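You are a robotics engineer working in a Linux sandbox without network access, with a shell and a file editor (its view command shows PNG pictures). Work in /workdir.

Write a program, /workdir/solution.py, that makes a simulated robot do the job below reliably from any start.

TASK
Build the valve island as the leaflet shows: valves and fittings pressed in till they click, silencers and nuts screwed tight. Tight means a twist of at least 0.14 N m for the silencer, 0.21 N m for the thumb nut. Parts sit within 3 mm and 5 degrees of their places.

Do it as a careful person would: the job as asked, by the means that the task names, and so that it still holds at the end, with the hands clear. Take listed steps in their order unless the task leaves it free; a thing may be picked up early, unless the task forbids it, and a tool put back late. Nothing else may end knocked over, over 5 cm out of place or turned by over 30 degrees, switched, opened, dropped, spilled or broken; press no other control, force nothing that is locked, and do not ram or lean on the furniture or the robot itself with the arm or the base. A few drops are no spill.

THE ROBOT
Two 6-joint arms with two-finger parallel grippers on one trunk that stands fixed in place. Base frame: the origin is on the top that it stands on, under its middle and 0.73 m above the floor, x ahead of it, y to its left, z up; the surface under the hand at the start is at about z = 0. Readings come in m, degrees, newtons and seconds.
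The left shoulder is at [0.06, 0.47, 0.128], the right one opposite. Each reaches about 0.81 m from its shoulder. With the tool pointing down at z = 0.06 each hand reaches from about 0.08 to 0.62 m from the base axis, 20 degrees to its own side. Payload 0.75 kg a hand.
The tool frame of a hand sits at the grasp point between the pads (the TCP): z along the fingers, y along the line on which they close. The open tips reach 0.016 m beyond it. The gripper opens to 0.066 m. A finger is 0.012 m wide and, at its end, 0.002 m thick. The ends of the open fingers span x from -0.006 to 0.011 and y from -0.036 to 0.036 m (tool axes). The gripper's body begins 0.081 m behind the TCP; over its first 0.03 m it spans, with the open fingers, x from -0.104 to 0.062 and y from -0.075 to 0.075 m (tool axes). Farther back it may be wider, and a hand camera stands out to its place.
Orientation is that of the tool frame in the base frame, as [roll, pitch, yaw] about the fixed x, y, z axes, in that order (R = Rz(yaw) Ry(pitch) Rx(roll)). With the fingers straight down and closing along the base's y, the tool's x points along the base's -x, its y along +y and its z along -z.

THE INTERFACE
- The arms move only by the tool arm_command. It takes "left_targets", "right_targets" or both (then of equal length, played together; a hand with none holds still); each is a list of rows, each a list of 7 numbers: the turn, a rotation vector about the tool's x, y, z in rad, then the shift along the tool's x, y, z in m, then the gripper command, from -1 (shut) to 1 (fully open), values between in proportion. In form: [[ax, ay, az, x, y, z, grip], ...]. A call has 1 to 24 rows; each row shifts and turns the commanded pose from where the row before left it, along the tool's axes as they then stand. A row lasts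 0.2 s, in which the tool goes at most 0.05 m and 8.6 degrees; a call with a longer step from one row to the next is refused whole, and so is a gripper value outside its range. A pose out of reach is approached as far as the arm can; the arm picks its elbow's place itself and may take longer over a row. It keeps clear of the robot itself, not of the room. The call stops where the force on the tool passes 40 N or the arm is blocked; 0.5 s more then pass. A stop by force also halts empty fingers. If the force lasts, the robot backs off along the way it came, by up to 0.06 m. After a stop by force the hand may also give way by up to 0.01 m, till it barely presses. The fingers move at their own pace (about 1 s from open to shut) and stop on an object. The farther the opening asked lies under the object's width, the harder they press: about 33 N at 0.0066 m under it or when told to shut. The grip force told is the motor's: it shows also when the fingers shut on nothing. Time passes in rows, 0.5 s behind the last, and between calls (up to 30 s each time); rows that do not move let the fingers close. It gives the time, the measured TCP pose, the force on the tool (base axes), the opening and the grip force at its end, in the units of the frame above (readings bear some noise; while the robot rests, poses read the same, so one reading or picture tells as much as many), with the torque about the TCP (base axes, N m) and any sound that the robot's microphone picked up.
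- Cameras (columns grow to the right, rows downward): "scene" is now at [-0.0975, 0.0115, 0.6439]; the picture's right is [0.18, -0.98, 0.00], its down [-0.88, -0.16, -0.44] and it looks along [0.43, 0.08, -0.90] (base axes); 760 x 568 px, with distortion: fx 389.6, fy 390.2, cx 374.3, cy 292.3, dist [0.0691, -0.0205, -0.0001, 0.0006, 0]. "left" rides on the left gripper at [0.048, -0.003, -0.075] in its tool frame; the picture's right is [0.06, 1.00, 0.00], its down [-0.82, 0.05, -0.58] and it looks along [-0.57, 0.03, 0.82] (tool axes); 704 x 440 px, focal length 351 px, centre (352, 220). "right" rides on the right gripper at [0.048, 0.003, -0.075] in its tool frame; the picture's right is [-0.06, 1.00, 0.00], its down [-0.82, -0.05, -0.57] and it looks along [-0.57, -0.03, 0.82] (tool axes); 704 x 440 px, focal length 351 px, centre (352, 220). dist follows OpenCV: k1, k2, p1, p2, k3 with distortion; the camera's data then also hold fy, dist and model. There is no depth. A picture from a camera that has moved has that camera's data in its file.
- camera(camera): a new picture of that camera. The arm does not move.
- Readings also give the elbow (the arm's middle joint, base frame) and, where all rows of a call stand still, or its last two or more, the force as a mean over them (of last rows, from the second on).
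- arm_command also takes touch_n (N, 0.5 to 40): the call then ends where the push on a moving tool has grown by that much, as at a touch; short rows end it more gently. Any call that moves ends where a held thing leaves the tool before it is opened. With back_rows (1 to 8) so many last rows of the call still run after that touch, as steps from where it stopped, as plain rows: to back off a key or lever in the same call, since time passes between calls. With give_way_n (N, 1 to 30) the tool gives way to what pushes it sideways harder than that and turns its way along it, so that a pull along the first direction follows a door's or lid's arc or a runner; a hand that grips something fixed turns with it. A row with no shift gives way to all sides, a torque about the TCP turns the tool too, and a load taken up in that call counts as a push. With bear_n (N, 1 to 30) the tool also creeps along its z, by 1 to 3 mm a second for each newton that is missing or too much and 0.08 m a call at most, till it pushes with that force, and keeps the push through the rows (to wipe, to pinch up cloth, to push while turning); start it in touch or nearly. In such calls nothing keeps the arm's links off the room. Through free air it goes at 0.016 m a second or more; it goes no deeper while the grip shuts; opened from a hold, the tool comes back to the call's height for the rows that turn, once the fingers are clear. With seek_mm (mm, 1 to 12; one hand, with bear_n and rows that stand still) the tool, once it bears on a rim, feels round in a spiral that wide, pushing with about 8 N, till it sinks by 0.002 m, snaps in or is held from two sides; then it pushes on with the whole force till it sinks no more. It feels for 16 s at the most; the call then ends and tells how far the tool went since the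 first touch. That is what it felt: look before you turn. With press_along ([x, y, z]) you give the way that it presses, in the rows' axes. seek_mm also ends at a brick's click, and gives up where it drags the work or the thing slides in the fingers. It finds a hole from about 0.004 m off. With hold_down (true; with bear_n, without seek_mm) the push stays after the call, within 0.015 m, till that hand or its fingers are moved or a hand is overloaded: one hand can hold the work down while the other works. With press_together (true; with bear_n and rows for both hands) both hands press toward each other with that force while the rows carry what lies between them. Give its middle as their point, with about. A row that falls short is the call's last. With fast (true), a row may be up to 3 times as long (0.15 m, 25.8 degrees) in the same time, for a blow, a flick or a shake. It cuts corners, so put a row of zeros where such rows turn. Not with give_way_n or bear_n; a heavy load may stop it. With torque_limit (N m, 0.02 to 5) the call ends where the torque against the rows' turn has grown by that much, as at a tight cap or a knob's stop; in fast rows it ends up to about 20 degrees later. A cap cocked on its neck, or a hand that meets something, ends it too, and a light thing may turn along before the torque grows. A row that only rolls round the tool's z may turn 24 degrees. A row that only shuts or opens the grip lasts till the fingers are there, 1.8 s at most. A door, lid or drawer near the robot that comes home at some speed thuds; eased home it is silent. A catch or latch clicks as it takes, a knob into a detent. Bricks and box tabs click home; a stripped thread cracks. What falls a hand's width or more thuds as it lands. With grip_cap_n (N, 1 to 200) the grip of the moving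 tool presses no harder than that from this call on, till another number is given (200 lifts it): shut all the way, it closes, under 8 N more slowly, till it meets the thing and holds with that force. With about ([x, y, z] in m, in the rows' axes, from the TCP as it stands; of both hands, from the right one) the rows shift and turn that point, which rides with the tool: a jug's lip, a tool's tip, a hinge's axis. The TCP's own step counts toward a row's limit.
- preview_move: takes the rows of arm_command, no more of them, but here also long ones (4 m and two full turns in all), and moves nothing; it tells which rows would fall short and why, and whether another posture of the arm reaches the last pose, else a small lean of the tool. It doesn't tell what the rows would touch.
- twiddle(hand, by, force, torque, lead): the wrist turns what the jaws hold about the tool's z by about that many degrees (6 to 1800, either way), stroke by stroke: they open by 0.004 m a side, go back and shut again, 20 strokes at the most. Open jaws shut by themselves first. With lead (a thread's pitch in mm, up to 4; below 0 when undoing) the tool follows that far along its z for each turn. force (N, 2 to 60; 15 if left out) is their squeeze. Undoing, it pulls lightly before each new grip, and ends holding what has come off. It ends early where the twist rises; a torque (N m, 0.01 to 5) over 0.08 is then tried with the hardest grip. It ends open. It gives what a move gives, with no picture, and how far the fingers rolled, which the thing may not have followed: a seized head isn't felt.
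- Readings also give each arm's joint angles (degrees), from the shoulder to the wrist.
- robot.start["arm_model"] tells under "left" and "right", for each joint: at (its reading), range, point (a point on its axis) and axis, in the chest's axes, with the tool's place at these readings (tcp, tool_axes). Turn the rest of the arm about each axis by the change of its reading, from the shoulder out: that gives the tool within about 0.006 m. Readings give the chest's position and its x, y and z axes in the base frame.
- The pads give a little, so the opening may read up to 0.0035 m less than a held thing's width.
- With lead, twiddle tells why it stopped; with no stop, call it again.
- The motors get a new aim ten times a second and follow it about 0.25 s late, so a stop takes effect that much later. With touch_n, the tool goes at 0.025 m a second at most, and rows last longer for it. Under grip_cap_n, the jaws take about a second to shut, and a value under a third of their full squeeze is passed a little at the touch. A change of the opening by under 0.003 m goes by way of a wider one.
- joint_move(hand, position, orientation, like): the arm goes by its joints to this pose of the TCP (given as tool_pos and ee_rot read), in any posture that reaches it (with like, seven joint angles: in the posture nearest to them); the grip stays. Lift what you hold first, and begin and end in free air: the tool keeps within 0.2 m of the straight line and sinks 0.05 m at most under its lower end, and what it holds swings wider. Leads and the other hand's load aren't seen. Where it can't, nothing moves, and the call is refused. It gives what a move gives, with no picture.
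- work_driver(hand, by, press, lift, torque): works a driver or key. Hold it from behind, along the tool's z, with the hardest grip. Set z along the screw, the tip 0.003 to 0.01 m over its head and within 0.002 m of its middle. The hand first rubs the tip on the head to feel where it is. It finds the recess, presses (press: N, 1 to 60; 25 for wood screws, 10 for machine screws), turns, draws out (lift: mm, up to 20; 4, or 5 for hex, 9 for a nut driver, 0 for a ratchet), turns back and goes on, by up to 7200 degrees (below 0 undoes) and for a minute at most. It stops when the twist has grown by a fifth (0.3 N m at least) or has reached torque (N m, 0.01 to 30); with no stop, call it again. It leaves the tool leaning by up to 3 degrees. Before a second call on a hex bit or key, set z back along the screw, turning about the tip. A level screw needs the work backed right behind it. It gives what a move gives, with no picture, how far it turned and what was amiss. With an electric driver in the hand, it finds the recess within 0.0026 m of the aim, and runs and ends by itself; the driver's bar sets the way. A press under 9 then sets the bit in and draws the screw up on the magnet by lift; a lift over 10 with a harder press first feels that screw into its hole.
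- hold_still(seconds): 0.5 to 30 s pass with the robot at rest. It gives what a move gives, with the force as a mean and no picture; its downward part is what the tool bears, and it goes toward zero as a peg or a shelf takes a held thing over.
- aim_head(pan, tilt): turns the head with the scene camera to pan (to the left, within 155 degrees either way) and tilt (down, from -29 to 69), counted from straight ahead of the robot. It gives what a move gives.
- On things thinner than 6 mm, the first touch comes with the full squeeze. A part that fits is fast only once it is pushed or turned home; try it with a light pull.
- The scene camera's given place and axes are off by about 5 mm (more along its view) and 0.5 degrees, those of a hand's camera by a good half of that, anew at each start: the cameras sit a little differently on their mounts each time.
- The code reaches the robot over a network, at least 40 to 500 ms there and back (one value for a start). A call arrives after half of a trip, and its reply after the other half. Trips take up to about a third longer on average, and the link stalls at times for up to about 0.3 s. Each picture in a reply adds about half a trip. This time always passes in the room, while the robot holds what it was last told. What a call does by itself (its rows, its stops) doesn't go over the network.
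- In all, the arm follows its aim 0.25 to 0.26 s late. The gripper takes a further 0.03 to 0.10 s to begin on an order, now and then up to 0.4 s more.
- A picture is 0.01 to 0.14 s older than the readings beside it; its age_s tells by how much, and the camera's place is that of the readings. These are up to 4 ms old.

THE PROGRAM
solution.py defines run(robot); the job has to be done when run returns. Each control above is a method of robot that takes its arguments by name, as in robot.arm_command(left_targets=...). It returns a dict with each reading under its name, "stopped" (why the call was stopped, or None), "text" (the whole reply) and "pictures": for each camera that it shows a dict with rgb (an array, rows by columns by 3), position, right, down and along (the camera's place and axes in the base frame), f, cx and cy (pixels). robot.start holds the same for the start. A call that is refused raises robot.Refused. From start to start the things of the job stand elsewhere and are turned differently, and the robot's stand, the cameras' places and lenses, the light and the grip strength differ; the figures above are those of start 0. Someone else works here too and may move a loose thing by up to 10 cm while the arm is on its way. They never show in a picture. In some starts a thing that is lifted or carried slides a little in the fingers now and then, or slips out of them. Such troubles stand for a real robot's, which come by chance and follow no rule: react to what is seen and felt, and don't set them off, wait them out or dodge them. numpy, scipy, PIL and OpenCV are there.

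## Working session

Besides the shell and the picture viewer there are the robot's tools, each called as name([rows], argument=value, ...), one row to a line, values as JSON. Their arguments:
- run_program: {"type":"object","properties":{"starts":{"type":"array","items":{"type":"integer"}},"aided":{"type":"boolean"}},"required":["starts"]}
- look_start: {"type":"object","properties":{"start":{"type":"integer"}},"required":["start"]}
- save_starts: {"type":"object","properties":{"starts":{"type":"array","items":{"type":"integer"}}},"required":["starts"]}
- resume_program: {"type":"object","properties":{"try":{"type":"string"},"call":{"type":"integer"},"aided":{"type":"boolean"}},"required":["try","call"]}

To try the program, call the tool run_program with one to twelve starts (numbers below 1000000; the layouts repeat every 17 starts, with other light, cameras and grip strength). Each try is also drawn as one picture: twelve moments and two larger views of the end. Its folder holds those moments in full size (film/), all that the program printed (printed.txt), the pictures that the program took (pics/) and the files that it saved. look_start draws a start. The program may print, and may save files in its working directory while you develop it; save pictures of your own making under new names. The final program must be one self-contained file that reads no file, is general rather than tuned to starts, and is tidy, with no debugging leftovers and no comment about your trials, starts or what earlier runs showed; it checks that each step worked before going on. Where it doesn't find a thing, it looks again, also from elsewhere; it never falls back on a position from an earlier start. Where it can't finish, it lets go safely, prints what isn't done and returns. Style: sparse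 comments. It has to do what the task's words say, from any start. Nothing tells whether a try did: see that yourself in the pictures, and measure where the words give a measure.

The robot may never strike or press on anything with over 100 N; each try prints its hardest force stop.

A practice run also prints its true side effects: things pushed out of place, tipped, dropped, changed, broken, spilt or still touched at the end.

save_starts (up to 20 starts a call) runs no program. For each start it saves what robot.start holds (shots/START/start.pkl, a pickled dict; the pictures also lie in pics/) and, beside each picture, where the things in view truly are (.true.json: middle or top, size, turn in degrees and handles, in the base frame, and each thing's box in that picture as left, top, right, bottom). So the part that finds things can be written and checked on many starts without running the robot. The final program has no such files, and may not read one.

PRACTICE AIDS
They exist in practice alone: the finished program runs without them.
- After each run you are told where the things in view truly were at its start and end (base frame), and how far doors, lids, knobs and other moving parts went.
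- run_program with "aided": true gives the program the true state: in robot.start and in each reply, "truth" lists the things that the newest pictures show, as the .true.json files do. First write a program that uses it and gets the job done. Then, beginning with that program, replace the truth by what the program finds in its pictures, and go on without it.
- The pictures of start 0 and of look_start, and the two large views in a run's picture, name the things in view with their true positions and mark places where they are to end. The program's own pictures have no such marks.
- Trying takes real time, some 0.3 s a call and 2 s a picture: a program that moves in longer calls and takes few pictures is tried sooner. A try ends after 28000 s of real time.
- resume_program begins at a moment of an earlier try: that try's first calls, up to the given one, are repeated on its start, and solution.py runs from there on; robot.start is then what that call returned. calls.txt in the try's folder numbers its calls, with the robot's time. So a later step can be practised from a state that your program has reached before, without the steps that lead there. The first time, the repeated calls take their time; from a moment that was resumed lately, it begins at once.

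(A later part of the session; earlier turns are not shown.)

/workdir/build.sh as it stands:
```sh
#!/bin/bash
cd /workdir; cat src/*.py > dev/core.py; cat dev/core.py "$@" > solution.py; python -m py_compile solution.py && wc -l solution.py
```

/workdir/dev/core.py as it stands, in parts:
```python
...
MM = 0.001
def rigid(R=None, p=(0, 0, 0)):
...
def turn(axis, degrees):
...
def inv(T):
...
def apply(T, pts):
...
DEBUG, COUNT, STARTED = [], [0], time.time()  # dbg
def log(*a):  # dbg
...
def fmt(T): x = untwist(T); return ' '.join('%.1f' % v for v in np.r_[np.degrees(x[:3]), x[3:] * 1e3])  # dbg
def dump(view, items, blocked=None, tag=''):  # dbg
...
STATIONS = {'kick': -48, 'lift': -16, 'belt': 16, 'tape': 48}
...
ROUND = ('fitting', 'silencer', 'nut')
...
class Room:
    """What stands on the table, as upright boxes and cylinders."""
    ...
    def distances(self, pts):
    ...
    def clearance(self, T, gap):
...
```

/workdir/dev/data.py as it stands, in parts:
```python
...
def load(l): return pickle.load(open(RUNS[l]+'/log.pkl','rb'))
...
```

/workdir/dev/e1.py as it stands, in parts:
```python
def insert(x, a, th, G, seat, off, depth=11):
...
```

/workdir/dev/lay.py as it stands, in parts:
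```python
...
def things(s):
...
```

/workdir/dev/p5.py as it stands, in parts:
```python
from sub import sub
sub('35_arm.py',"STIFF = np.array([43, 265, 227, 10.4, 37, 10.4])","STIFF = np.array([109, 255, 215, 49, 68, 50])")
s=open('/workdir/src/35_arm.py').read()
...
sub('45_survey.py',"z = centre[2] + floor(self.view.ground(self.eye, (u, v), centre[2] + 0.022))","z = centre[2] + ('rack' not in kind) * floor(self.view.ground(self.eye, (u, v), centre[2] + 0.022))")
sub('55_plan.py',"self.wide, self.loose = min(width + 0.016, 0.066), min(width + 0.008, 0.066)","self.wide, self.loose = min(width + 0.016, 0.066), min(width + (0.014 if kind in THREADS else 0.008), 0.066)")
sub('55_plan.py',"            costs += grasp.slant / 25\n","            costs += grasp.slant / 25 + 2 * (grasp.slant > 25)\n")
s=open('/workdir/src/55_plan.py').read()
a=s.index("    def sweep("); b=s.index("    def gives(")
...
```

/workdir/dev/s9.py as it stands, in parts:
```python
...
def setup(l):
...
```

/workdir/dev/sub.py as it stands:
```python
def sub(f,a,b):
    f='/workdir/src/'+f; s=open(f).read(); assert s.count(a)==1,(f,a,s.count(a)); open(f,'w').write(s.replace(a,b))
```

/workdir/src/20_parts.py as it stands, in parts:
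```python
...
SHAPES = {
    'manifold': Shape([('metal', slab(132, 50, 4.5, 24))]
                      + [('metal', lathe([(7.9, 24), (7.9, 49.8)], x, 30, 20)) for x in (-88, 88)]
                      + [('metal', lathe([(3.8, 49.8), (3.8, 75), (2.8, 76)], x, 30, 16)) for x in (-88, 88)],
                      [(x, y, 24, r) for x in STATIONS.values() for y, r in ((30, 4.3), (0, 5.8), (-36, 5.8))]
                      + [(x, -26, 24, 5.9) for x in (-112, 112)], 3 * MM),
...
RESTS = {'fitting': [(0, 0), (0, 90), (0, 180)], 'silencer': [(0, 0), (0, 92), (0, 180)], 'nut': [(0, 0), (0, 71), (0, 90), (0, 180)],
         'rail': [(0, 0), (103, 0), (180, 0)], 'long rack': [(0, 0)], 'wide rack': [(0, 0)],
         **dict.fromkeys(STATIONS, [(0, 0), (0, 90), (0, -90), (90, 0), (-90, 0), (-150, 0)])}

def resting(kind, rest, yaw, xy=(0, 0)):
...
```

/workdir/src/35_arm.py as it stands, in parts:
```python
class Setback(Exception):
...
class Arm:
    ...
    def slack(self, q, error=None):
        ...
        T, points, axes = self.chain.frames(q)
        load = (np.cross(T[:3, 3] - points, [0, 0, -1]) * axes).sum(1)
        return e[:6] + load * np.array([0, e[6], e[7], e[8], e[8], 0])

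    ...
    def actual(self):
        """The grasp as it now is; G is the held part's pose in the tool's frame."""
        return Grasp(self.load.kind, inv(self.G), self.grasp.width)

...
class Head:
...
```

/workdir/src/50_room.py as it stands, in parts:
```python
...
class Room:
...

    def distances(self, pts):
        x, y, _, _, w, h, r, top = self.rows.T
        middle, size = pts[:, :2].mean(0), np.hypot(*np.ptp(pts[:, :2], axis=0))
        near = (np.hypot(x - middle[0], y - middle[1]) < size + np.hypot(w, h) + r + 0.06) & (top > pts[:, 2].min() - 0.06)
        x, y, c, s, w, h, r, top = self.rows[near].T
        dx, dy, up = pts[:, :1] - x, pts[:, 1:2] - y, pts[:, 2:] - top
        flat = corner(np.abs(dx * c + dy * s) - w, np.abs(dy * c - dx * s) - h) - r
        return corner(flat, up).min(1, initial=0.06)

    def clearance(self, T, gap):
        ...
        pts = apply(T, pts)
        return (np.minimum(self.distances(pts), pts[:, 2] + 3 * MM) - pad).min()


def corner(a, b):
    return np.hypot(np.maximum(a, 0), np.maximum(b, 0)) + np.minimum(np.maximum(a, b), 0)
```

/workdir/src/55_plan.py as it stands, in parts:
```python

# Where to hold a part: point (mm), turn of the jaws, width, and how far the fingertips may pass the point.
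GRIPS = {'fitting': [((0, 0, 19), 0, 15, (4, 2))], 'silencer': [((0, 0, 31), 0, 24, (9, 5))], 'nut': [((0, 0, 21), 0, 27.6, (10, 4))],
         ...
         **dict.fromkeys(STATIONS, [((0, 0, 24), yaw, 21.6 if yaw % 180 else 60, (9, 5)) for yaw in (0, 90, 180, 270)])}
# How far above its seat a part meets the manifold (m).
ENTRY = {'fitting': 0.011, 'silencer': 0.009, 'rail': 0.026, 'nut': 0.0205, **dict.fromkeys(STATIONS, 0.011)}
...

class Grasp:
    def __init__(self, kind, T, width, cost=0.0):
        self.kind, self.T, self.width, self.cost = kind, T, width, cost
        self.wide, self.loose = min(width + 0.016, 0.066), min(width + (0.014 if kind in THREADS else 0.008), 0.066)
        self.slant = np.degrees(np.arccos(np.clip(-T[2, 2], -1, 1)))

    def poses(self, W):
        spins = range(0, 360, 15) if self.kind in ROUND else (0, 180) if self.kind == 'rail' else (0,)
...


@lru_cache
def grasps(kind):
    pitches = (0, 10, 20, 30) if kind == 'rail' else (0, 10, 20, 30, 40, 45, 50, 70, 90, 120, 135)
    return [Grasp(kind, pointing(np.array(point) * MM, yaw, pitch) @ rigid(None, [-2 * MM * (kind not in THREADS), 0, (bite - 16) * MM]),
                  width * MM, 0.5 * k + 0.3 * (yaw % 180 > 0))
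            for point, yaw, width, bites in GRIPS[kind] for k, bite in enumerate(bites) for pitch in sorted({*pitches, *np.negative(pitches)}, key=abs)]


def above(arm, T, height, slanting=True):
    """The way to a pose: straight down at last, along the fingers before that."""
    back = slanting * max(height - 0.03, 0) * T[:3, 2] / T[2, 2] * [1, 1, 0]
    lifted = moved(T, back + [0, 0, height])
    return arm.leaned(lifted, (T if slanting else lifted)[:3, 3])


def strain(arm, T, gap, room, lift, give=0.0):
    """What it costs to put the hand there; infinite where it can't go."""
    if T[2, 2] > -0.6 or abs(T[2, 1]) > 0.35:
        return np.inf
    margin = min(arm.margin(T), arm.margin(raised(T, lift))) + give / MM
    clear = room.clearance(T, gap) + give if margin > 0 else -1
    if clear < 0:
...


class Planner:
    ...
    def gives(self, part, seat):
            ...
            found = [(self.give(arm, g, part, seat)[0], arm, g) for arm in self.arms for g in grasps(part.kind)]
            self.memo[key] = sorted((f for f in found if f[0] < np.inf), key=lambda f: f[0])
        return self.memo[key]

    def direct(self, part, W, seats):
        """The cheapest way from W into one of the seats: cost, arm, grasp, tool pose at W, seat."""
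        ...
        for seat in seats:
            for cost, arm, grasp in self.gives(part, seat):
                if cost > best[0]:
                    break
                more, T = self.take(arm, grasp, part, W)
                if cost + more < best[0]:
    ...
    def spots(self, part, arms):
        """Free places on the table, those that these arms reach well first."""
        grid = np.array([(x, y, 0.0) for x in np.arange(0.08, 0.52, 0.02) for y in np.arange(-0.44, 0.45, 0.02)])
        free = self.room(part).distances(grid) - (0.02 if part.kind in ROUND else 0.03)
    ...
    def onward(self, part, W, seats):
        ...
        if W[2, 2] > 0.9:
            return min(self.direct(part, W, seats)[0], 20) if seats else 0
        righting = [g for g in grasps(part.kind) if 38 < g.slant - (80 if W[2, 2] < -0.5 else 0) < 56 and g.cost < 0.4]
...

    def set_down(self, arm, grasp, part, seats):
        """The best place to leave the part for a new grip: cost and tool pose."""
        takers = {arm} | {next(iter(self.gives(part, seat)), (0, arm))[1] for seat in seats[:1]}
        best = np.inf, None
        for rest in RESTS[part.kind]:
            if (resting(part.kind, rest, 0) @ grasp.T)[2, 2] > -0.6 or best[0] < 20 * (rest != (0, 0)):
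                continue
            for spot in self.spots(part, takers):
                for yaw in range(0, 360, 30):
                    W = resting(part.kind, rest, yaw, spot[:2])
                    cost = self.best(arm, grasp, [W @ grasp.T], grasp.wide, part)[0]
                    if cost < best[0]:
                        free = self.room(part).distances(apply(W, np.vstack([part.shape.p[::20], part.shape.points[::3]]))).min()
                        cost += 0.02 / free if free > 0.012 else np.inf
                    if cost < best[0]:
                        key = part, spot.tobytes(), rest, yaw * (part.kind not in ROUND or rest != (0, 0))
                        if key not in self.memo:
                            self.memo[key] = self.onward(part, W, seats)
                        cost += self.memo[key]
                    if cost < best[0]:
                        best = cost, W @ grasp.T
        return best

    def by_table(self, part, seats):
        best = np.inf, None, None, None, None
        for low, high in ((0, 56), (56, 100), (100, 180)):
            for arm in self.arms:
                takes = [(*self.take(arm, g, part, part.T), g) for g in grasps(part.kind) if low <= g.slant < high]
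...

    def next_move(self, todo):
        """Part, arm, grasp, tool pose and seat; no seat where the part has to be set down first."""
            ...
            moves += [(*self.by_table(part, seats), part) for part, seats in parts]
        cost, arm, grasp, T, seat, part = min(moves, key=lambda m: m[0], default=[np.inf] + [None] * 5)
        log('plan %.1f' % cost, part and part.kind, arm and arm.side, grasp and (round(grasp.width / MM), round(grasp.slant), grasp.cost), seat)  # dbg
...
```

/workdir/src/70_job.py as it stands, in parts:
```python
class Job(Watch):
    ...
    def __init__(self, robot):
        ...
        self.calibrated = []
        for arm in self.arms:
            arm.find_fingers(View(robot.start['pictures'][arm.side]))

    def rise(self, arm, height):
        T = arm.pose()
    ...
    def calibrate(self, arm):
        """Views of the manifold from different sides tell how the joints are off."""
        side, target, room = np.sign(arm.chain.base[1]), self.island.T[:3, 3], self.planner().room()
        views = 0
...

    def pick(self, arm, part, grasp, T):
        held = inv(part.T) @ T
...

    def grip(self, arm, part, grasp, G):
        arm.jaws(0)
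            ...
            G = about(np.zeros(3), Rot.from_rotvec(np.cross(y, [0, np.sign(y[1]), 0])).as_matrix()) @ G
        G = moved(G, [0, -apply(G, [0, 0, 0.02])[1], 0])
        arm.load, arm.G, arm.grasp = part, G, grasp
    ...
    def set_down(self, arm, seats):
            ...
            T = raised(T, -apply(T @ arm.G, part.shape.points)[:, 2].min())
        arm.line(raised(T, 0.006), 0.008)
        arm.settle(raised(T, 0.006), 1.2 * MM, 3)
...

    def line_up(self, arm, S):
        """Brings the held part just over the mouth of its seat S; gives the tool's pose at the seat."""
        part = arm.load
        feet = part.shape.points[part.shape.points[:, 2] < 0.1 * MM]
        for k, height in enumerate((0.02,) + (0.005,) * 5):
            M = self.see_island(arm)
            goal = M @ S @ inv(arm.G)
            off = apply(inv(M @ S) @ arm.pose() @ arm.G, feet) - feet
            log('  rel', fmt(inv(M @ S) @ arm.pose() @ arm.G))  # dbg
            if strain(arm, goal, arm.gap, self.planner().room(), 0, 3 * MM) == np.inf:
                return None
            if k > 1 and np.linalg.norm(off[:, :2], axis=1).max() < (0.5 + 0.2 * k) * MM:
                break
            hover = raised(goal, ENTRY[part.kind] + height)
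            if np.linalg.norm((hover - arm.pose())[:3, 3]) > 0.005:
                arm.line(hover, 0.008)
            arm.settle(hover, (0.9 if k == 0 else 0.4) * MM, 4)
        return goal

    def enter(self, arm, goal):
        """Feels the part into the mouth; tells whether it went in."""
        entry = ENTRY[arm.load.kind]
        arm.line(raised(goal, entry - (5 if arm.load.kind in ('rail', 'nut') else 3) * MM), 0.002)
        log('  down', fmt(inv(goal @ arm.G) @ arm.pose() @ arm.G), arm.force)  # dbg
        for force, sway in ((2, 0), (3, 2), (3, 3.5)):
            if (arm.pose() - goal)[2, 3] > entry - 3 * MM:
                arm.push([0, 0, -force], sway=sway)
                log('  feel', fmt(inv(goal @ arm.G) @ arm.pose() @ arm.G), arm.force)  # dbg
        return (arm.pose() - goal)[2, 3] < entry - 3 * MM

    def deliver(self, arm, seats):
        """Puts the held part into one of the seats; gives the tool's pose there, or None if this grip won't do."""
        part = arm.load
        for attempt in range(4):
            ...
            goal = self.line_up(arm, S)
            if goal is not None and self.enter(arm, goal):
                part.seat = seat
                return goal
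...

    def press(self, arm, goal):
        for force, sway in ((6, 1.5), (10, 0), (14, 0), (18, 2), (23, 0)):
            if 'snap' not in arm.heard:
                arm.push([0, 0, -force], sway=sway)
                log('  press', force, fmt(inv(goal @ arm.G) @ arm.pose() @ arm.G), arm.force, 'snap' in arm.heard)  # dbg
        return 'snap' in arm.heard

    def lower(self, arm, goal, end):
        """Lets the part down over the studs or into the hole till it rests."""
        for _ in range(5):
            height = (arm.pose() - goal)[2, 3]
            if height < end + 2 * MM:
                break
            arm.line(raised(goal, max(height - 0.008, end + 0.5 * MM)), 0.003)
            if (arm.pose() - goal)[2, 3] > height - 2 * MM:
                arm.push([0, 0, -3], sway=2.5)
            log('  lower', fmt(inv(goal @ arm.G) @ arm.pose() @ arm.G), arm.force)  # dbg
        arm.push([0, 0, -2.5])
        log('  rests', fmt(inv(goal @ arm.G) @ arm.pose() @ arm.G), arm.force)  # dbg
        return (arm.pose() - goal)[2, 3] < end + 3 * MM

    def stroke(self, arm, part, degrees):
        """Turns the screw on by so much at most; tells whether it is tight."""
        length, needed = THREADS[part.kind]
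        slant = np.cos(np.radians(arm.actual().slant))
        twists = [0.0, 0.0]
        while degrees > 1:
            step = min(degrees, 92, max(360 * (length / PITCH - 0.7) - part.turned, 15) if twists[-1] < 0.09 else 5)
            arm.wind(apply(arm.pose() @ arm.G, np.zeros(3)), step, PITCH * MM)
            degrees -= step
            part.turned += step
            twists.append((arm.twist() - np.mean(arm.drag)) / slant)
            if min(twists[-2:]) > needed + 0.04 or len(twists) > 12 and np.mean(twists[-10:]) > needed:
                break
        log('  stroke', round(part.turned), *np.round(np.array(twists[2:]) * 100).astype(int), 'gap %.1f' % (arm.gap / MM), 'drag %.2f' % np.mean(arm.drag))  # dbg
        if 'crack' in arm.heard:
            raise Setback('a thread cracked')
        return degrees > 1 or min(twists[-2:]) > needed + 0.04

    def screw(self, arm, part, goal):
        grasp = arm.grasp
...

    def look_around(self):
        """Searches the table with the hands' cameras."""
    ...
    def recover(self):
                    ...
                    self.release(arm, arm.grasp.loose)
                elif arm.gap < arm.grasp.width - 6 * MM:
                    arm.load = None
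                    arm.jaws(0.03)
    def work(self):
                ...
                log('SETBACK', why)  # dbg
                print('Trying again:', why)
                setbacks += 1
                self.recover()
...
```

```bash
cd /workdir/dev && cat > p6.py <<'E'
from sub import sub
f='/workdir/src/70_job.py'
def repl(a,b,new):
    s=open(f).read(); i=s.index(a); j=s.index(b); open(f,'w').write(s[:i]+new+s[j:])
repl("    def pick(","    def grip(",'''    def descend(self, arm, goal, height, step, slanting=True):
        """Sideways first, then down to this height over the goal."""
        if np.linalg.norm((above(arm, goal, height, slanting) - arm.pose())[:3, 3]) > 0.004:
            arm.through([above(arm, goal, h, slanting) for h in np.linspace((arm.pose() - goal)[2, 3], height, 6)], step)

    def close_in(self, arm, part, T, find):
        """Brings the open jaws round a part; find reads their goal from a new picture."""
        over = max(apply(part.T, part.shape.points)[:, 2].max() + 0.007 - arm.lowest(T), 0.025)
        self.travel(arm, above(arm, T, over + 0.035))
        goal = find()
        for height, within in ((over, 3 * MM), (0, 2 * MM)):
            for _ in range(2):
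                self.descend(arm, goal, height, 0.012 if height else 0.007)
                arm.settle(above(arm, goal, height), 0.4 * within, 3)
                goal = find()
                miss = np.linalg.norm((above(arm, goal, height) - arm.pose())[:3, 3])
                log('  miss', fmt(inv(arm.pose()) @ above(arm, goal, height)))  # dbg
                if miss < within:
                    break
        if miss > 5 * MM:
            raise Setback(f'the fingers do not get round the {part.kind}')
        return goal

    def pick(self, arm, part, grasp, T):
        def find():
            goal = self.see_part(arm, part) @ held
            if self.planner().room(part).clearance(goal, grasp.wide) < -2 * MM:
                raise Setback(f'there is no room for the fingers beside the {part.kind}')
            return goal

        held = inv(part.T) @ T
        self.calibrate(arm)
        self.tracker.add(part, [0.005, 0.005, 0.02 if part.kind in ROUND and part.T[2, 2] > 0.9 else 0.06])
        arm.jaws(grasp.wide)
        goal = self.close_in(arm, part, T, find)
        self.grip(arm, part, grasp, inv(arm.pose()) @ goal @ inv(held))
        self.things.remove(part)
        arm.line(raised(arm.pose(), 0.03), 0.008)
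        self.look(arm)

''')
sub('70_job.py','''        side, target, room = np.sign''','''        if arm in self.calibrated:
            return
        side, target, room = np.sign''')
repl("        arm.line(raised(T, 0.006), 0.008)","    def line_up(",'''        self.descend(arm, T, 0.012, 0.008)
        arm.settle(raised(T, 0.012), 1.2 * MM, 3)
        for _ in range(8):
            z = arm.pose()[2, 3]
            arm.line(raised(T, z - T[2, 3] - 3 * MM), 0.002)
            log('  table', fmt(inv(W) @ arm.pose() @ arm.G), arm.force)  # dbg
            if z - arm.pose()[2, 3] < 1.2 * MM:
                break
        self.release(arm, arm.grasp.wide)
        part.T, part.trust = W, 0
        self.rise(arm, 0.03)

''')
repl("    def line_up(","    def deliver(",'''    def line_up(self, arm, S):
        """Brings the held part just over the mouth of its seat S; gives the tool's pose at the seat."""
        part = arm.load
        feet = part.shape.points[part.shape.points[:, 2] < 0.1 * MM]
        for k, height in enumerate((0.02,) + (0.005,) * 5):
            M = self.see_island(arm)
            goal = M @ S @ inv(arm.G)
            off = apply(inv(M @ S) @ arm.pose() @ arm.G, feet) - feet
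            log('  rel', fmt(inv(M @ S) @ arm.pose() @ arm.G))  # dbg
            if strain(arm, goal, arm.gap, self.planner().room(), 0, 3 * MM) == np.inf:
                return None
            if k > 1 and np.linalg.norm(off[:, :2], axis=1).max() < (0.5 + 0.2 * k) * MM:
                break
            self.descend(arm, goal, ENTRY[part.kind] + height, 0.008, False)
            arm.settle(raised(goal, ENTRY[part.kind] + height), (0.9 if k == 0 else 0.4) * MM, 4)
        return goal

    def enter(self, arm, goal, S):
        """Feels the part into the mouth; gives the tool's pose at the seat if it went in."""
        entry = ENTRY[arm.load.kind]
        arm.line(raised(goal, entry - (5 if arm.load.kind in ('rail', 'nut') else 3.5) * MM), 0.002)
        log('  down', fmt(inv(goal @ arm.G) @ arm.pose() @ arm.G), arm.force)  # dbg
        for force, sway in ((2, 0), (3, 1.5 * MM), (3, 3 * MM), (4, 4 * MM)):
            if (arm.pose() - goal)[2, 3] < entry - 3 * MM:
                break
            arm.push(force, goal, sway)
            log('  feel', fmt(inv(goal @ arm.G) @ arm.pose() @ arm.G), arm.force)  # dbg
        seat = self.see_island(arm) @ S
        off = inv(seat) @ arm.pose() @ arm.G
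        log('  in', fmt(off))  # dbg
        return seat @ inv(arm.G) if off[2, 3] < entry - 2 * MM and np.hypot(*off[:2, 3]) < 3 * MM and off[2, 2] > 0.99 else None

''')
sub('70_job.py','''            if goal is not None and self.enter(arm, goal):
''','''            if goal is not None:
                goal = self.enter(arm, goal, S)
            if goal is not None:
''')
repl("    def press(","    def look_around(",'''    def press(self, arm, goal):
        for force, sway in ((6, 0), (10, MM), (14, 0), (18, 0), (18, 1.5 * MM), (23, 0), (28, 0)):
            off = (arm.pose() - goal)[:3, 3]
            if 'snap' in arm.heard or off[2] < -4 * MM or np.hypot(*off[:2]) > 4 * MM:
                break
            arm.push(force, goal, sway)
            log('  press', force, fmt(inv(goal @ arm.G) @ arm.pose() @ arm.G), arm.force, 'snap' in arm.heard)  # dbg
        return 'snap' in arm.heard

    def lower(self, arm, goal, end):
        """Lets the part down over the studs or into the hole till it rests."""
        for _ in range(5):
            height = (arm.pose() - goal)[2, 3]
            if height < end + 2 * MM:
                break
            arm.line(raised(goal, max(height - 0.008, end + 0.5 * MM)), 0.003)
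            if (arm.pose() - goal)[2, 3] > height - 2 * MM:
                arm.push(3, goal, 2 * MM)
            log('  lower', fmt(inv(goal @ arm.G) @ arm.pose() @ arm.G), arm.force)  # dbg
        arm.push(2.5, goal)
        log('  rests', fmt(inv(goal @ arm.G) @ arm.pose() @ arm.G), arm.force)  # dbg
        return (arm.pose() - goal)[2, 3] < end + 3 * MM

    def stroke(self, arm, part, degrees):
        """Turns the screw on by so much at most; tells whether it is tight."""
        length, needed = THREADS[part.kind]
        slant = np.cos(np.radians(arm.actual().slant))
        twists, tight = [0.0] * 10, False
        P0 = arm.pose()  # dbg
        while degrees > 1 and not tight:
            step = min(degrees, 92, max(360 * (length / PITCH - 0.7) - part.turned, 15) if twists[-1] < 0.1 else 5)
            arm.wind(apply(arm.pose() @ arm.G, np.zeros(3)), step, PITCH * MM)
            degrees -= step
            part.turned += step
            twists.append((arm.twist() - np.mean(arm.drag)) / slant)
            tight = np.mean(twists[-3:]) > needed + 0.06 or np.mean(twists[-10:]) > needed + 0.01
        log('  stroke', round(part.turned), *np.round(np.array(twists[10:]) * 100).astype(int), 'gap %.1f' % (arm.gap / MM), 'drag %.2f' % np.mean(arm.drag), (arm.pose() - P0)[:3, 3] / MM)  # dbg
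        if 'crack' in arm.heard:
            raise Setback('a thread cracked')
        return tight

    def screw(self, arm, part, goal):
        grasp = arm.grasp
        length = THREADS[part.kind][0]
        if not part.turned:
            self.lower(arm, goal, length * MM)
        limit = part.turned + 360 * length / PITCH + 900
        while not self.stroke(arm, part, self.planner().sweep(arm, part, 1)):
            self.release(arm, grasp.loose)
            back = self.planner().sweep(arm, part, -1)
            if part.turned > limit or back < 30:
                return False
            arm.wind(self.seat(part.seat)[:3, 3], -back)
            arm.drag.append(-arm.twist())
            self.jolted()
            W = raised(self.see_island(arm) @ rigid(None, np.array(part.seat) * MM), max(length - part.turned * PITCH / 360, 0) * MM)
            side = W[:3, :3].T @ arm.pose()[:3, 1]
            goal = W @ rigid(turn('z', np.degrees(np.arctan2(-side[0], side[1])))) @ grasp.T
            # The jaws centre the screw by themselves; each correction would drag the manifold a little.
            off = inv(arm.pose()) @ goal
            log('  off', back, fmt(off))  # dbg
            if (np.abs(off[:3, 3]) > [3.5 * MM, 2.5 * MM, 2 * MM]).any() or off[2, 2] < np.cos(0.03):
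                arm.settle(goal, 0.7 * MM, 4)
            self.grip(arm, part, grasp, inv(grasp.T))
            if part.turned < 500:
                arm.push(2)
        return True

    def regrip(self, part):
        """Takes hold again of a part that sits in its seat but isn't home."""
        def find():
            height = self.height_in_seat(arm, part)
            if height is None:
                self.things.remove(part)
                raise Setback(f'the {part.kind} is not in its seat')
            part.T = raised(self.seat(part.seat), height)
            return raised(self.island.T @ held, height)

        ways = self.planner().gives(part, part.seat)[:3]
        if not ways:
            raise Setback(f'the {part.kind} is out of reach in its seat')
        _, arm, grasp = ways[part.tries // 2 % len(ways)]
        self.calibrate(arm)
        held = inv(self.island.T) @ self.planner().give(arm, grasp, part, part.seat)[1]
        arm.jaws(grasp.loose)
        part.T = raised(self.seat(part.seat), 0.008)
        self.close_in(arm, part, raised(self.island.T @ held, 0.008), find)
        arm.heard = ''
        self.grip(arm, part, grasp, inv(grasp.T))
        return arm, self.island.T @ held

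    def fasten(self, arm, goal):
        part = arm.load
        part.tries += 1
        fast = self.screw(arm, part, goal) if part.kind in THREADS else self.lower(arm, goal, 0) if part.kind == 'rail' else self.press(arm, goal)
        if arm.load:
            self.release(arm, arm.grasp.loose)
        self.rise(arm, 0.045)
        self.jolted()
        if not fast or part.kind in (*THREADS, 'rail'):
            height = self.height_in_seat(arm, part)
            if part.kind in THREADS:
                fast = fast and (height or 0) < 2.5 * MM
            else:
                fast = height is not None and height < (2.5 if part.kind == 'rail' else 0.8) * MM and (fast or part.tries > 2)
        if not fast:
            raise Setback(f'the {part.kind} is not home')
        self.things.remove(part)
        self.todo.remove((part.kind, part.seat))
        self.built.append((part.shape, rigid(None, np.array(part.seat) * MM)))
        self.island.shape = joined(self.built)
        log('DONE', part.kind, part.seat, 'real %.0f' % (time.time() - STARTED), 'sim', arm.reply['time'])  # dbg

''')
sub('70_job.py','''                print('Trying again:', why)
''','')
sub('70_job.py','''                elif arm.gap < arm.grasp.width - 6 * MM:
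''','''                elif arm.gap < 3.5 * MM:
''')
sub('70_job.py','''        for arm in self.arms:
            if arm.load:
                arm.play([arm.aim])
''','''        for arm in self.arms:
            if arm.load:
                arm.play([arm.aim] * 4)
''')
E
python p6.py; cd ..; ./build.sh; grep -n "def height_in_seat" -A12 src/60_watch.py | head -3; grep -h "seated" runs/015_*/out.txt | awk '{print $3, $NF}' | sort -k2 -n | awk '{printf "%s/%s ", $1,$2}' | cut -c1-2200
```

```text
1711 solution.py
150:    def height_in_seat(self, arm, part):
151-        """How far the part stands above its seat, or None if it isn't there."""
152-        view, blocked = self.look(arm)
0.23/-4.6 0.59/-4.0 0.44/-2.9 0.68/-2.7 0.20/-2.6 0.57/-2.4 0.77/-2.3 0.51/-2.2 0.72/-2.2 0.74/-2.2 0.76/-2.2 0.52/-2.1 0.71/-2.0 0.74/-2.0 0.48/-1.9 0.58/-1.9 0.53/-1.8 0.64/-1.8 0.65/-1.8 0.68/-1.8 0.71/-1.8 0.52/-1.7 0.54/-1.7 0.56/-1.7 0.56/-1.7 0.57/-1.7 0.59/-1.7 0.60/-1.7 0.67/-1.7 0.68/-1.7 0.75/-1.7 0.44/-1.6 0.49/-1.6 0.51/-1.6 0.51/-1.6 0.54/-1.6 0.60/-1.6 0.67/-1.6 0.72/-1.6 0.76/-1.6 0.49/-1.5 0.50/-1.5 0.50/-1.5 0.51/-1.5 0.52/-1.5 0.54/-1.5 0.55/-1.5 0.56/-1.5 0.57/-1.5 0.65/-1.5 0.70/-1.5 0.77/-1.5 0.79/-1.5 0.80/-1.5 0.48/-1.4 0.50/-1.4 0.53/-1.4 0.54/-1.4 0.54/-1.4 0.55/-1.4 0.59/-1.4 0.67/-1.4 0.70/-1.4 0.70/-1.4 0.73/-1.4 0.77/-1.4 0.50/-1.3 0.51/-1.3 0.52/-1.3 0.52/-1.3 0.55/-1.3 0.55/-1.3 0.55/-1.3 0.64/-1.3 0.66/-1.3 0.74/-1.3 0.75/-1.3 0.44/-1.2 0.52/-1.2 0.52/-1.2 0.52/-1.2 0.53/-1.2 0.54/-1.2 0.55/-1.2 0.55/-1.2 0.55/-1.2 0.59/-1.2 0.71/-1.2 0.72/-1.2 0.73/-1.2 0.78/-1.2 0.78/-1.2 0.50/-1.1 0.51/-1.1 0.52/-1.1 0.53/-1.1 0.53/-1.1 0.53/-1.1 0.54/-1.1 0.56/-1.1 0.61/-1.1 0.68/-1.1 0.68/-1.1 0.68/-1.1 0.69/-1.1 0.50/-1.0 0.55/-1.0 0.55/-1.0 0.57/-1.0 0.71/-1.0 0.72/-1.0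 0.72/-1.0 0.76/-1.0 0.51/-0.9 0.52/-0.9 0.52/-0.9 0.55/-0.9 0.58/-0.9 0.63/-0.9 0.62/-0.8 0.77/-0.8 0.78/-0.8 0.55/-0.7 0.60/-0.7 0.70/-0.7 0.72/-0.7 0.73/-0.7 0.74/-0.7 0.75/-0.7 0.80/-0.7 0.31/-0.6 0.64/-0.6 0.71/-0.6 0.76/-0.6 0.56/-0.5 0.80/-0.5 0.57/-0.4 0.58/-0.4 0.63/-0.4 0.71/-0.4 0.76/-0.4 0.78/-0.4 0.62/-0.3 0.79/-0.3 0.62/-0.2 0.73/-0.2 0.75/-0.2 0.28/-0.1 0.66/-0.1 0.69/-0.1 0.81/-0.1 0.53/-0.0 0.58/-0.0 0.62/-0.0 0.77/-0.0 0.61/0.1 0.65/0.1 0.66/0.1 0.77/0.1 0.81/0.1 0.47/0.2 0.57/0.2 0.78/0.2 0.64/0.3 0.65/0.3 0.77/0.3 0.43/0.4 0.71/0.5 0.75/0.5 0.76/0.5 0.60/0.6 0.72/0.7 0.78/0.7 0.20/0.8 0.62/0.8 0.65/0.8 0.73/0.8 0.30/0.9 0.68/0.9 0.78/0.9 0.68/1.0 0.68/1.1 0.71/1.1 0.73/1.1 0.36/1.2 0.66/1.2 0.78/1.2 0.64/1.3 0.17/1.7 0.46/1.8 0.58/1.8 0.47/2.4 0.58/2.5 0.61/2.5 0.62/2.6 0.75/2.6 0.19/2.8 0.49/3.2 0.52/3.2 0.36/3.4 0.60/4.2 0.62/4.2 0.58/4.7 0.66/4.9 0.67/5.0 0.62/5.1 0.58/5.9 0.64/6.0 0.20/6.5 0.49/6.5 0.28/8.3 0.18/9.0 0.21/9.1 0.53/9.3 0.12/10.0 0.52/10.4 0.55/11.4 
```

```bash
cd /workdir && sed -i 's/\[(0, 0), (0, 90), (0, -90), (90, 0), (-90, 0), (-150, 0)\])}/[(0, 0), (0, 90), (0, -90), (90, 0), (-90, 0), (-44, 0), (45, 0), (-150, 0)])}/' src/20_parts.py && ./build.sh && cd dev && cat > s11.py <<'E'
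from s9 import *
import copy
def case(l,seed,cache={}):
    if l not in cache: cache[l]=setup(l)
    arms,fixed,isl,th=copy.deepcopy(cache[l]); rng=np.random.default_rng(seed*17+l)
    k=rng.integers(13); todo=list(STEPS[k:]); parts=[(SHAPES['manifold'],np.eye(4))]
    for kind,seat in STEPS[:k]:
        c=[t for t in th if t.kind==kind]; th.remove(c[rng.integers(len(c))]); parts.append((SHAPES[kind],rigid(None,np.array(seat)*MM)))
    isl.shape=joined(parts); c=[t for t in th if t.kind==todo[0][0]]; part=c[rng.integers(len(c))]
    room=Room(fixed+[v for t in th+[isl] if t is not part for v in t.solids()]); a=part.T[:2,3]; b=apply(isl.T,np.array(todo[0][1])*MM)[:2]
    rests=RESTS[part.kind]
    while True:
        xy=a+(b-a)*np.clip(rng.uniform(-.4,1.4),0,1)+rng.normal(0,.035,2); rest=rests[1+min(rng.integers(len(rests)-1),rng.integers(len(rests)-1))]
        W=resting(part.kind,rest,rng.uniform(0,360),xy)
        for t in [isl]+[t for t in th if 'rack' in t.kind]:
            pl=t.shape.corners[0].max(0)
            if (np.abs(apply(inv(t.T),apply(W,part.shape.points.mean(0)))[:2])<pl[:2]-.008).all(): W=raised(W,pl[2]+1e-4)
        if room.distances(apply(W,np.vstack([part.shape.p,part.shape.points]))).min()>0: break
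    part.T=W
    return arms,fixed,isl,th,todo,part,rest,room.distances(apply(W,part.shape.p[part.shape.p@W[2,:3]+W[2,3]>apply(W,part.shape.points)[:,2].min()+.006])).min()
def solve(arms,fixed,isl,th,todo,part):
    core.log=lambda *a:None; out=[]
    now=[s for s in todo if s[0]==part.kind]; others=[t for t in th if t.kind==part.kind and t is not part]
    for t in others: th.remove(t)
    for it in range(5):
        P=Planner(arms,fixed,isl,th,[]); m=P.next_move(now)
        if m is None: return out+['STUCK']
        p,arm,g,T,seat=m; out.append('%s%d'%(arm.side[0].upper(),g.slant)+('' if p is part else p.kind))
        if seat: return out
        p.T=P.set_down(arm,g,p,[s for k,s in now if k==p.kind])[1]@inv(g.T)
    return out+['LOOP']
if __name__=='__main__':
    import os; os.chdir('/tmp')
    for seed in range(int(sys.argv[1]),int(sys.argv[2])):
        for l in range(17):
            t=time.time(); arms,fixed,isl,th,todo,part,rest,d=case(l,seed); p=part.middle(); r=solve(arms,fixed,isl,th,todo,part)
            print(l,seed,part.kind,rest,np.round(p,2),'d%.0f'%(d*1e3),*r,'%.0fs'%(time.time()-t),flush=True)
E
export OMP_NUM_THREADS=1; (timeout 550 python s11.py 0 4 > /tmp/a.txt 2>&1 & timeout 550 python s11.py 4 8 > /tmp/b.txt 2>&1; wait); cat /tmp/a.txt /tmp/b.txt | wc -l; grep -hE "STUCK|LOOP|Error" /tmp/a.txt /tmp/b.txt
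```

```text
1711 solution.py
136
2 0 rail (180, 0) [0.13 0.23 0.01] d60 STUCK 0s
3 0 rail (180, 0) [0.33 0.18 0.01] d0 STUCK 0s
10 0 rail (103, 0) [0.12 0.18 0.01] d33 STUCK 2s
5 1 rail (180, 0) [0.16 0.05 0.01] d31 STUCK 0s
6 2 fitting (0, 90) [0.41 0.02 0.01] d10 STUCK 0s
16 2 rail (103, 0) [0.06 0.26 0.01] d38 STUCK 0s
7 3 fitting (0, 180) [ 0.18 -0.45  0.02] d0 STUCK 1s
8 3 rail (103, 0) [0.23 0.19 0.01] d16 STUCK 0s
16 3 rail (180, 0) [0.24 0.32 0.01] d26 STUCK 0s
3 4 nut (0, 71) [ 0.33 -0.    0.01] d1 STUCK 0s
5 4 rail (103, 0) [0.22 0.05 0.01] d56 STUCK 0s
6 4 belt (0, 90) [0.28 0.02 0.01] d2 STUCK 0s
9 5 kick (0, 90) [0.32 0.09 0.03] d4 STUCK 0s
11 5 rail (103, 0) [0.13 0.14 0.01] d60 STUCK 0s
15 5 silencer (0, 92) [ 0.45 -0.09  0.01] d2 STUCK 1s
10 6 belt (0, -90) [ 0.31 -0.05  0.03] d6 STUCK 0s
15 7 rail (180, 0) [0.06 0.21 0.01] d60 STUCK 0s
```

```bash
cd /workdir/dev && cat > p7.py <<'E'
from sub import sub
f='/workdir/src/55_plan.py'
def repl(a,b,new):
    s=open(f).read(); i=s.index(a); j=s.index(b); open(f,'w').write(s[:i]+new+s[j:])
repl("# Where to hold","# How far above",'''# Where to hold a part: point (mm), roll and yaw of the jaws, width, how far the fingertips may pass the point, and extra cost.
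GRIPS = {'fitting': [((0, 0, 19), 0, 0, 15, (4, 2), 0)] + [((0, 0, 15.5), roll, 0, 31, (4.5,), 1) for roll in (-90, 90)],
         'silencer': [((0, 0, 31), 0, 0, 24, (9, 5), 0)] + [((0, 0, 25.5), roll, 0, 51, (6,), 1) for roll in (-90, 90)],
         'nut': [((0, 0, 21), 0, 0, 27.6, (10, 4), 0)] + [((0, 0, 13.5), roll, 0, 27, (7,), 1) for roll in (-90, 90)],
         'rail': [((x, 0, 17), 0, 0, 11.2, (7,), abs(x) / 15) for x in (0, -25, 25)],
         **dict.fromkeys(STATIONS, [((0, 0, 24), 0, yaw, 21.6 if yaw % 180 else 60, (9, 5), 0.3 * (yaw % 180 > 0)) for yaw in (0, 90, 180, 270)]
                         + [((0, 2, 24), roll, 0, 25.8, (7,), 1) for roll in (-90, 90)])}
''')
repl("class Grasp:","    def poses(",'''class Grasp:
    def __init__(self, kind, T, point, width, spare=0.016, cost=0.0):
        self.kind, self.T, self.point, self.width, self.cost = kind, T, point, width, cost
        self.wide, self.loose = min(width + spare, 0.066), min(width + (0.014 if kind in THREADS else 0.008), 0.066)
        self.slant = np.degrees(np.arccos(np.clip(-T[2, 2], -1, 1)))

''')
repl("@lru_cache\ndef grasps","def above(",'''@lru_cache
def grasps(kind):
    found = []
    for point, roll, yaw, width, bites, cost in GRIPS[kind]:
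        pitches = (0, 10, 20, 30) if kind == 'rail' else (0, 10, 20, 30, 40, 45, 50, 70, 90, 120, 135)
        if roll:
            pitches = (0,) if kind in ROUND else (70, 90, 110)
        point = np.array(point) * MM
        for pitch in sorted({*pitches, *np.negative(pitches)}, key=abs):
            T = rigid(turn('x', roll), point) @ pointing(np.zeros(3), yaw, pitch)
            ways = [(2 * (kind not in THREADS), bite, 16, 0.5 * k) for k, bite in enumerate(bites)]
            if roll or abs(pitch) in (0, 70, 90):
                ways += [(x, bites[-1], 8, 2.5) for x in (-2, 2, 6)]
            found += [Grasp(kind, T @ rigid(None, [-x * MM, 0, (bite - 16) * MM]), point, width * MM, spare * MM, cost + more) for x, bite, spare, more in ways]
    return found


''')
sub('35_arm.py',"Grasp(self.load.kind, inv(self.G), self.grasp.width)","Grasp(self.load.kind, inv(self.G), self.grasp.point, self.grasp.width)")
sub('70_job.py',"-apply(G, [0, 0, 0.02])[1]","-apply(G, grasp.point)[1]")
repl("    def set_down(","    def by_table(",'''    def set_down(self, arm, grasp, part, seats):
        """The best place to leave the part for a new grip: cost and tool pose."""
        takers = {arm} | {next(iter(self.gives(part, seat)), (0, arm))[1] for seat in seats[:1]}
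        best = np.inf, None
        for rest in RESTS[part.kind]:
            poses = grasp.poses(resting(part.kind, rest, 0))
            P = min(poses, key=lambda T: T[2, 2] + abs(T[2, 1]))
            if P[2, 2] > -0.6 or best[0] < 20 * (rest != (0, 0)):
                continue
            for spot in self.spots(part, takers):
                for yaw in range(0, 360, 30):
                    T = rigid(turn('z', yaw), spot) @ P
                    W = T @ inv(grasp.T)
                    cost = self.best(arm, grasp, [T], grasp.wide, part)[0]
                    if cost < best[0]:
                        free = self.room(part).distances(apply(W, np.vstack([part.shape.p[::20], part.shape.points[::3]]))).min()
                        cost += 0.02 / free if free > 0.012 else np.inf
                    if cost < best[0]:
                        key = part, np.round(W[:3, 2:] if part.kind in ROUND else W, 3).tobytes()
                        if key not in self.memo:
                            self.memo[key] = self.onward(part, W, seats)
                        cost += self.memo[key]
                    if cost < best[0]:
                        best = cost, T
        return best

''')
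sub('55_plan.py',"grid = np.array([(x, y, 0.0) for x in np.arange(0.08, 0.52, 0.02) for y in np.arange(-0.44, 0.45, 0.02)])","grid = np.array([(x, y, 0.0) for x in np.arange(0.08, 0.5, 0.02) for y in np.arange(-0.38, 0.39, 0.02)])")
repl("    def next_move(","        cost, arm, grasp, T, seat, part = min",'''    def clear_way(self, part):
        """A move that takes away a loose neighbour which keeps the fingers from the part."""
        gaps = [(np.linalg.norm(t.middle() - part.middle()), t) for t in self.things if t is not part and t.kind in GRIPS]
        for gap, other in sorted(gaps, key=lambda g: g[0]):
            without = Planner(self.arms, self.fixed, self.island, [t for t in self.things if t is not other], self.failures)
            if gap < 0.13 and any(without.take(arm, g, part, part.T)[0] < np.inf for arm in self.arms for g in grasps(part.kind)):
                move = self.by_table(other, [])
                if move[0] < np.inf:
                    return *move, other
        return np.inf, None, None, None, None, None

    def next_move(self, todo):
        """Part, arm, grasp, tool pose and seat; no seat where the part has to be set down first."""
        with open('plans.pkl', 'ab') as f: pickle.dump(([a.error for a in self.arms], self.fixed, self.island.T, [(t.kind, t.T, t.trust) for t in self.things], self.failures, todo), f)  # dbg
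        parts = [(t, [seat for kind, seat in todo if kind == t.kind]) for t in self.things if any(kind == t.kind for kind, _ in todo)]
        moves = [(*self.direct(part, part.T, seats), part) for part, seats in parts]
        if min((m[0] for m in moves), default=0) > 5:
            moves += [(*self.by_table(part, seats), part) for part, seats in parts]
        if min((m[0] for m in moves), default=0) == np.inf:
            moves += [self.clear_way(part) for part, _ in parts]
''')
E
python p7.py; cd ..; ./build.sh; cd dev; export OMP_NUM_THREADS=1; (timeout 550 python s11.py 0 8 > /tmp/a.txt 2>&1 & timeout 550 python s11.py 8 16 > /tmp/b.txt 2>&1; wait); cat /tmp/a.txt /tmp/b.txt | wc -l; grep -hE "STUCK|LOOP|Error" /tmp/a.txt /tmp/b.txt | grep -v rail; cat /tmp/a.txt /tmp/b.txt | awk '{print $NF}' | sort -n | tail -5 | xargs
```

```text
1739 solution.py
70
42s 43s 44s 48s 54s
```

```bash
cd /workdir/dev; sort -k1,1n /tmp/a.txt | awk '$NF+0>25' | head -5; cat > /tmp/pr.py <<'E'
import sys; sys.path.insert(0,'/workdir/dev')
from s11 import *
import cProfile,pstats
c=[case(l,0) for l in (0,1,4,5)]
p=cProfile.Profile(); p.enable()
for x in c: print(x[5].kind,solve(*x[:6]))
p.disable(); pstats.Stats(p).sort_stats('cumtime').print_stats(22)
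E
cd /tmp; python pr.py 2>&1 | cut -c1-130 | grep -v "^$" | head -36
```

```text
1 0 fitting (0, 90) [0.13 0.04 0.01] d60 R50 R0 32s
2 2 fitting (0, 180) [0.26 0.12 0.02] d42 R135 R50 R0 41s
7 1 fitting (0, 90) [ 0.28 -0.35  0.01] d52 R89 R50 R0 33s
9 0 fitting (0, 90) [ 0.53 -0.05  0.01] d7 L45 L0 28s
16 1 nut (0, 180) [ 0.34 -0.05  0.01] d38 R135 R45 R0 31s
nut ['R89', 'R45', 'L0']
fitting ['R50', 'R0']
silencer ['R135', 'R50', 'R0']
silencer ['R135', 'R50', 'R0']
         56935026 function calls in 121.920 seconds
   Ordered by: cumulative time
   List reduced from 159 to 22 due to restriction <22>
   ncalls  tottime  percall  cumtime  percall filename:lineno(function)
        4    0.001    0.000  121.920   30.480 /workdir/dev/s11.py:21(solve)
       11    0.001    0.000  120.922   10.993 /workdir/dev/core.py:1178(next_move)
    16818    0.252    0.000  115.343    0.007 /workdir/dev/core.py:1049(best)
   239688    0.731    0.000  114.986    0.000 /workdir/dev/core.py:1028(strain)
        7    0.004    0.001  106.527   15.218 /workdir/dev/core.py:1155(by_table)
       52    0.088    0.002  105.571    2.030 /workdir/dev/core.py:1129(set_down)
     9044    0.046    0.000  101.676    0.011 /workdir/dev/core.py:1055(take)
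      348    0.028    0.000   99.554    0.286 /workdir/dev/core.py:1099(direct)
      683    0.025    0.000   98.468    0.144 /workdir/dev/core.py:1122(onward)
    92429    0.647    0.000   57.824    0.001 /workdir/dev/core.py:969(clearance)
    95516   15.388    0.000   56.657    0.001 /workdir/dev/core.py:960(distances)
   363024    0.714    0.000   54.785    0.000 /workdir/dev/core.py:477(solve)
   276208    0.900    0.000   40.904    0.000 /workdir/dev/core.py:481(margin)
   191032   35.326    0.000   35.326    0.000 /workdir/dev/core.py:975(corner)
   314120    1.873    0.000   29.845    0.000 /workdir/dev/core.py:454(slack)
   628240    8.878    0.000   29.237    0.000 /workdir/dev/core.py:349(frames)
   363024    5.715    0.000   24.226    0.000 /workdir/dev/core.py:372(inverse)
   314120    0.250    0.000   15.090    0.000 /workdir/dev/core.py:365(forward)
      623    0.005    0.000   13.078    0.021 /workdir/dev/core.py:1092(gives)
     2470    0.089    0.000   13.066    0.005 /workdir/dev/core.py:1060(give)
  1884720    6.406    0.000    8.439    0.000 /workdir/dev/core.py:350(rz)
```

```bash
cd /workdir/dev && cat > p8.py <<'E'
from sub import sub
sub('50_room.py','''        middle, size = pts[:, :2].mean(0), np.hypot(*np.ptp(pts[:, :2], axis=0))
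        near = (np.hypot(x - middle[0], y - middle[1]) < size + np.hypot(w, h) + r + 0.06) & (top > pts[:, 2].min() - 0.06)
''','''        low, high = pts.min(0), pts.max(0)
        near = (np.hypot(np.clip(x, low[0], high[0]) - x, np.clip(y, low[1], high[1]) - y) < np.hypot(w, h) + r + far) & (top > low[2] - far)
''')
sub('50_room.py',"    def distances(self, pts):","    def distances(self, pts, far=0.06):")
sub('50_room.py',"min(1, initial=0.06)","min(1, initial=far)")
sub('50_room.py','''        return (np.minimum(self.distances(pts), pts[:, 2] + 3 * MM) - pad).min()''','''        return min((np.minimum(self.distances(pts[k], 0.03), pts[k, 2] + 3 * MM) - pad[k]).min() for k in (pad < 1.5 * MM, pad >= 1.5 * MM))''')
sub('50_room.py',"return np.hypot(np.maximum(a, 0), np.maximum(b, 0)) + np.minimum(np.maximum(a, b), 0)","return np.where((a > 0) & (b > 0), np.sqrt(a * a + b * b), np.maximum(a, b))")
sub('55_plan.py','''    def direct(self, part, W, seats):''','''    def direct(self, part, W, seats, most=None):''')
sub('55_plan.py','''            for cost, arm, grasp in self.gives(part, seat):
                if cost > best[0]:
                    break
''','''            for cost, arm, grasp in self.gives(part, seat)[:most]:
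                if cost + grasp.cost + 0.3 > best[0]:
                    break
''')
sub('55_plan.py',"key=lambda f: f[0])\n        return self.memo[key]","key=lambda f: f[0] + f[2].cost)\n        return self.memo[key]")
sub('55_plan.py',"return min(self.direct(part, W, seats)[0], 20) if seats else 0","return min(self.direct(part, W, seats[:1], 3)[0], 20) if seats else 0")
sub('55_plan.py','''    margin = min(arm.margin(T), arm.margin(raised(T, lift))) + give / MM
    clear''','''    margin = arm.margin(T) + give / MM
    if margin > 0 and lift:
        margin = min(margin, arm.margin(raised(T, lift)) + give / MM)
    clear''')
sub('35_arm.py',"        load = (np.cross(T[:3, 3] - points, [0, 0, -1]) * axes).sum(1)\n","        lever = T[:3, 3] - points\n        load = lever[:, 0] * axes[:, 1] - lever[:, 1] * axes[:, 0]\n")
E
python p8.py; python - <<'E'
import numpy as np
l=np.random.rand(3);a=np.random.rand(3);print(np.cross(l,[0,0,-1])@a,l[0]*a[1]-l[1]*a[0])
E
cd ..; ./build.sh; cd /tmp; python pr.py 2>&1 | cut -c1-130 | grep -v "^$" | head -20
```

```text
0.48046051312087645 0.48046051312087645
1742 solution.py
nut ['R89', 'R45', 'L0']
fitting ['R50', 'R0']
silencer ['R135', 'R50', 'R0']
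silencer ['R135', 'R50', 'R0']
         12380578 function calls in 23.694 seconds
   Ordered by: cumulative time
   List reduced from 142 to 22 due to restriction <22>
   ncalls  tottime  percall  cumtime  percall filename:lineno(function)
        4    0.001    0.000   23.694    5.924 /workdir/dev/s11.py:21(solve)
       11    0.001    0.000   23.172    2.107 /workdir/dev/core.py:1181(next_move)
    13187    0.114    0.000   19.455    0.001 /workdir/dev/core.py:1052(best)
   152544    0.209    0.000   19.295    0.000 /workdir/dev/core.py:1029(strain)
        7    0.004    0.001   16.028    2.290 /workdir/dev/core.py:1158(by_table)
       52    0.069    0.001   15.429    0.297 /workdir/dev/core.py:1132(set_down)
     5413    0.018    0.000   12.994    0.002 /workdir/dev/core.py:1058(take)
   111156    0.206    0.000   12.396    0.000 /workdir/dev/core.py:478(solve)
      683    0.020    0.000   11.674    0.017 /workdir/dev/core.py:1125(onward)
      348    0.004    0.000   11.648    0.033 /workdir/dev/core.py:1102(direct)
    83170    0.263    0.000    9.461    0.000 /workdir/dev/core.py:482(margin)
   200176    2.661    0.000    8.899    0.000 /workdir/dev/core.py:349(frames)
```

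```bash
cd /workdir/dev; export OMP_NUM_THREADS=1; (timeout 560 python s11.py 0 9 > /tmp/a.txt 2>&1 & timeout 560 python s11.py 9 18 > /tmp/b.txt 2>&1; wait); cat /tmp/a.txt /tmp/b.txt | wc -l; grep -hE "STUCK|LOOP|Error" /tmp/a.txt /tmp/b.txt | grep -v rail; cat /tmp/a.txt /tmp/b.txt | awk '{print $NF}' | sort -n | tail -5 | xargs; grep -hv rail /tmp/a.txt /tmp/b.txt | sed 's/.* d[0-9]* //' | awk '{print NF-1}' | sort | uniq -c | xargs
```

```text
306
7 3 fitting (0, 180) [ 0.18 -0.45  0.02] d0 STUCK 1s
3 4 nut (0, 71) [ 0.33 -0.    0.01] d1 STUCK 0s
5 13 nut (0, 90) [0.43 0.11 0.04] d1 STUCK 1s
11 15 fitting (0, 90) [ 0.21 -0.15  0.03] d1 STUCK 1s
10s 10s 10s 12s 12s
14 1 140 2 128 3
```

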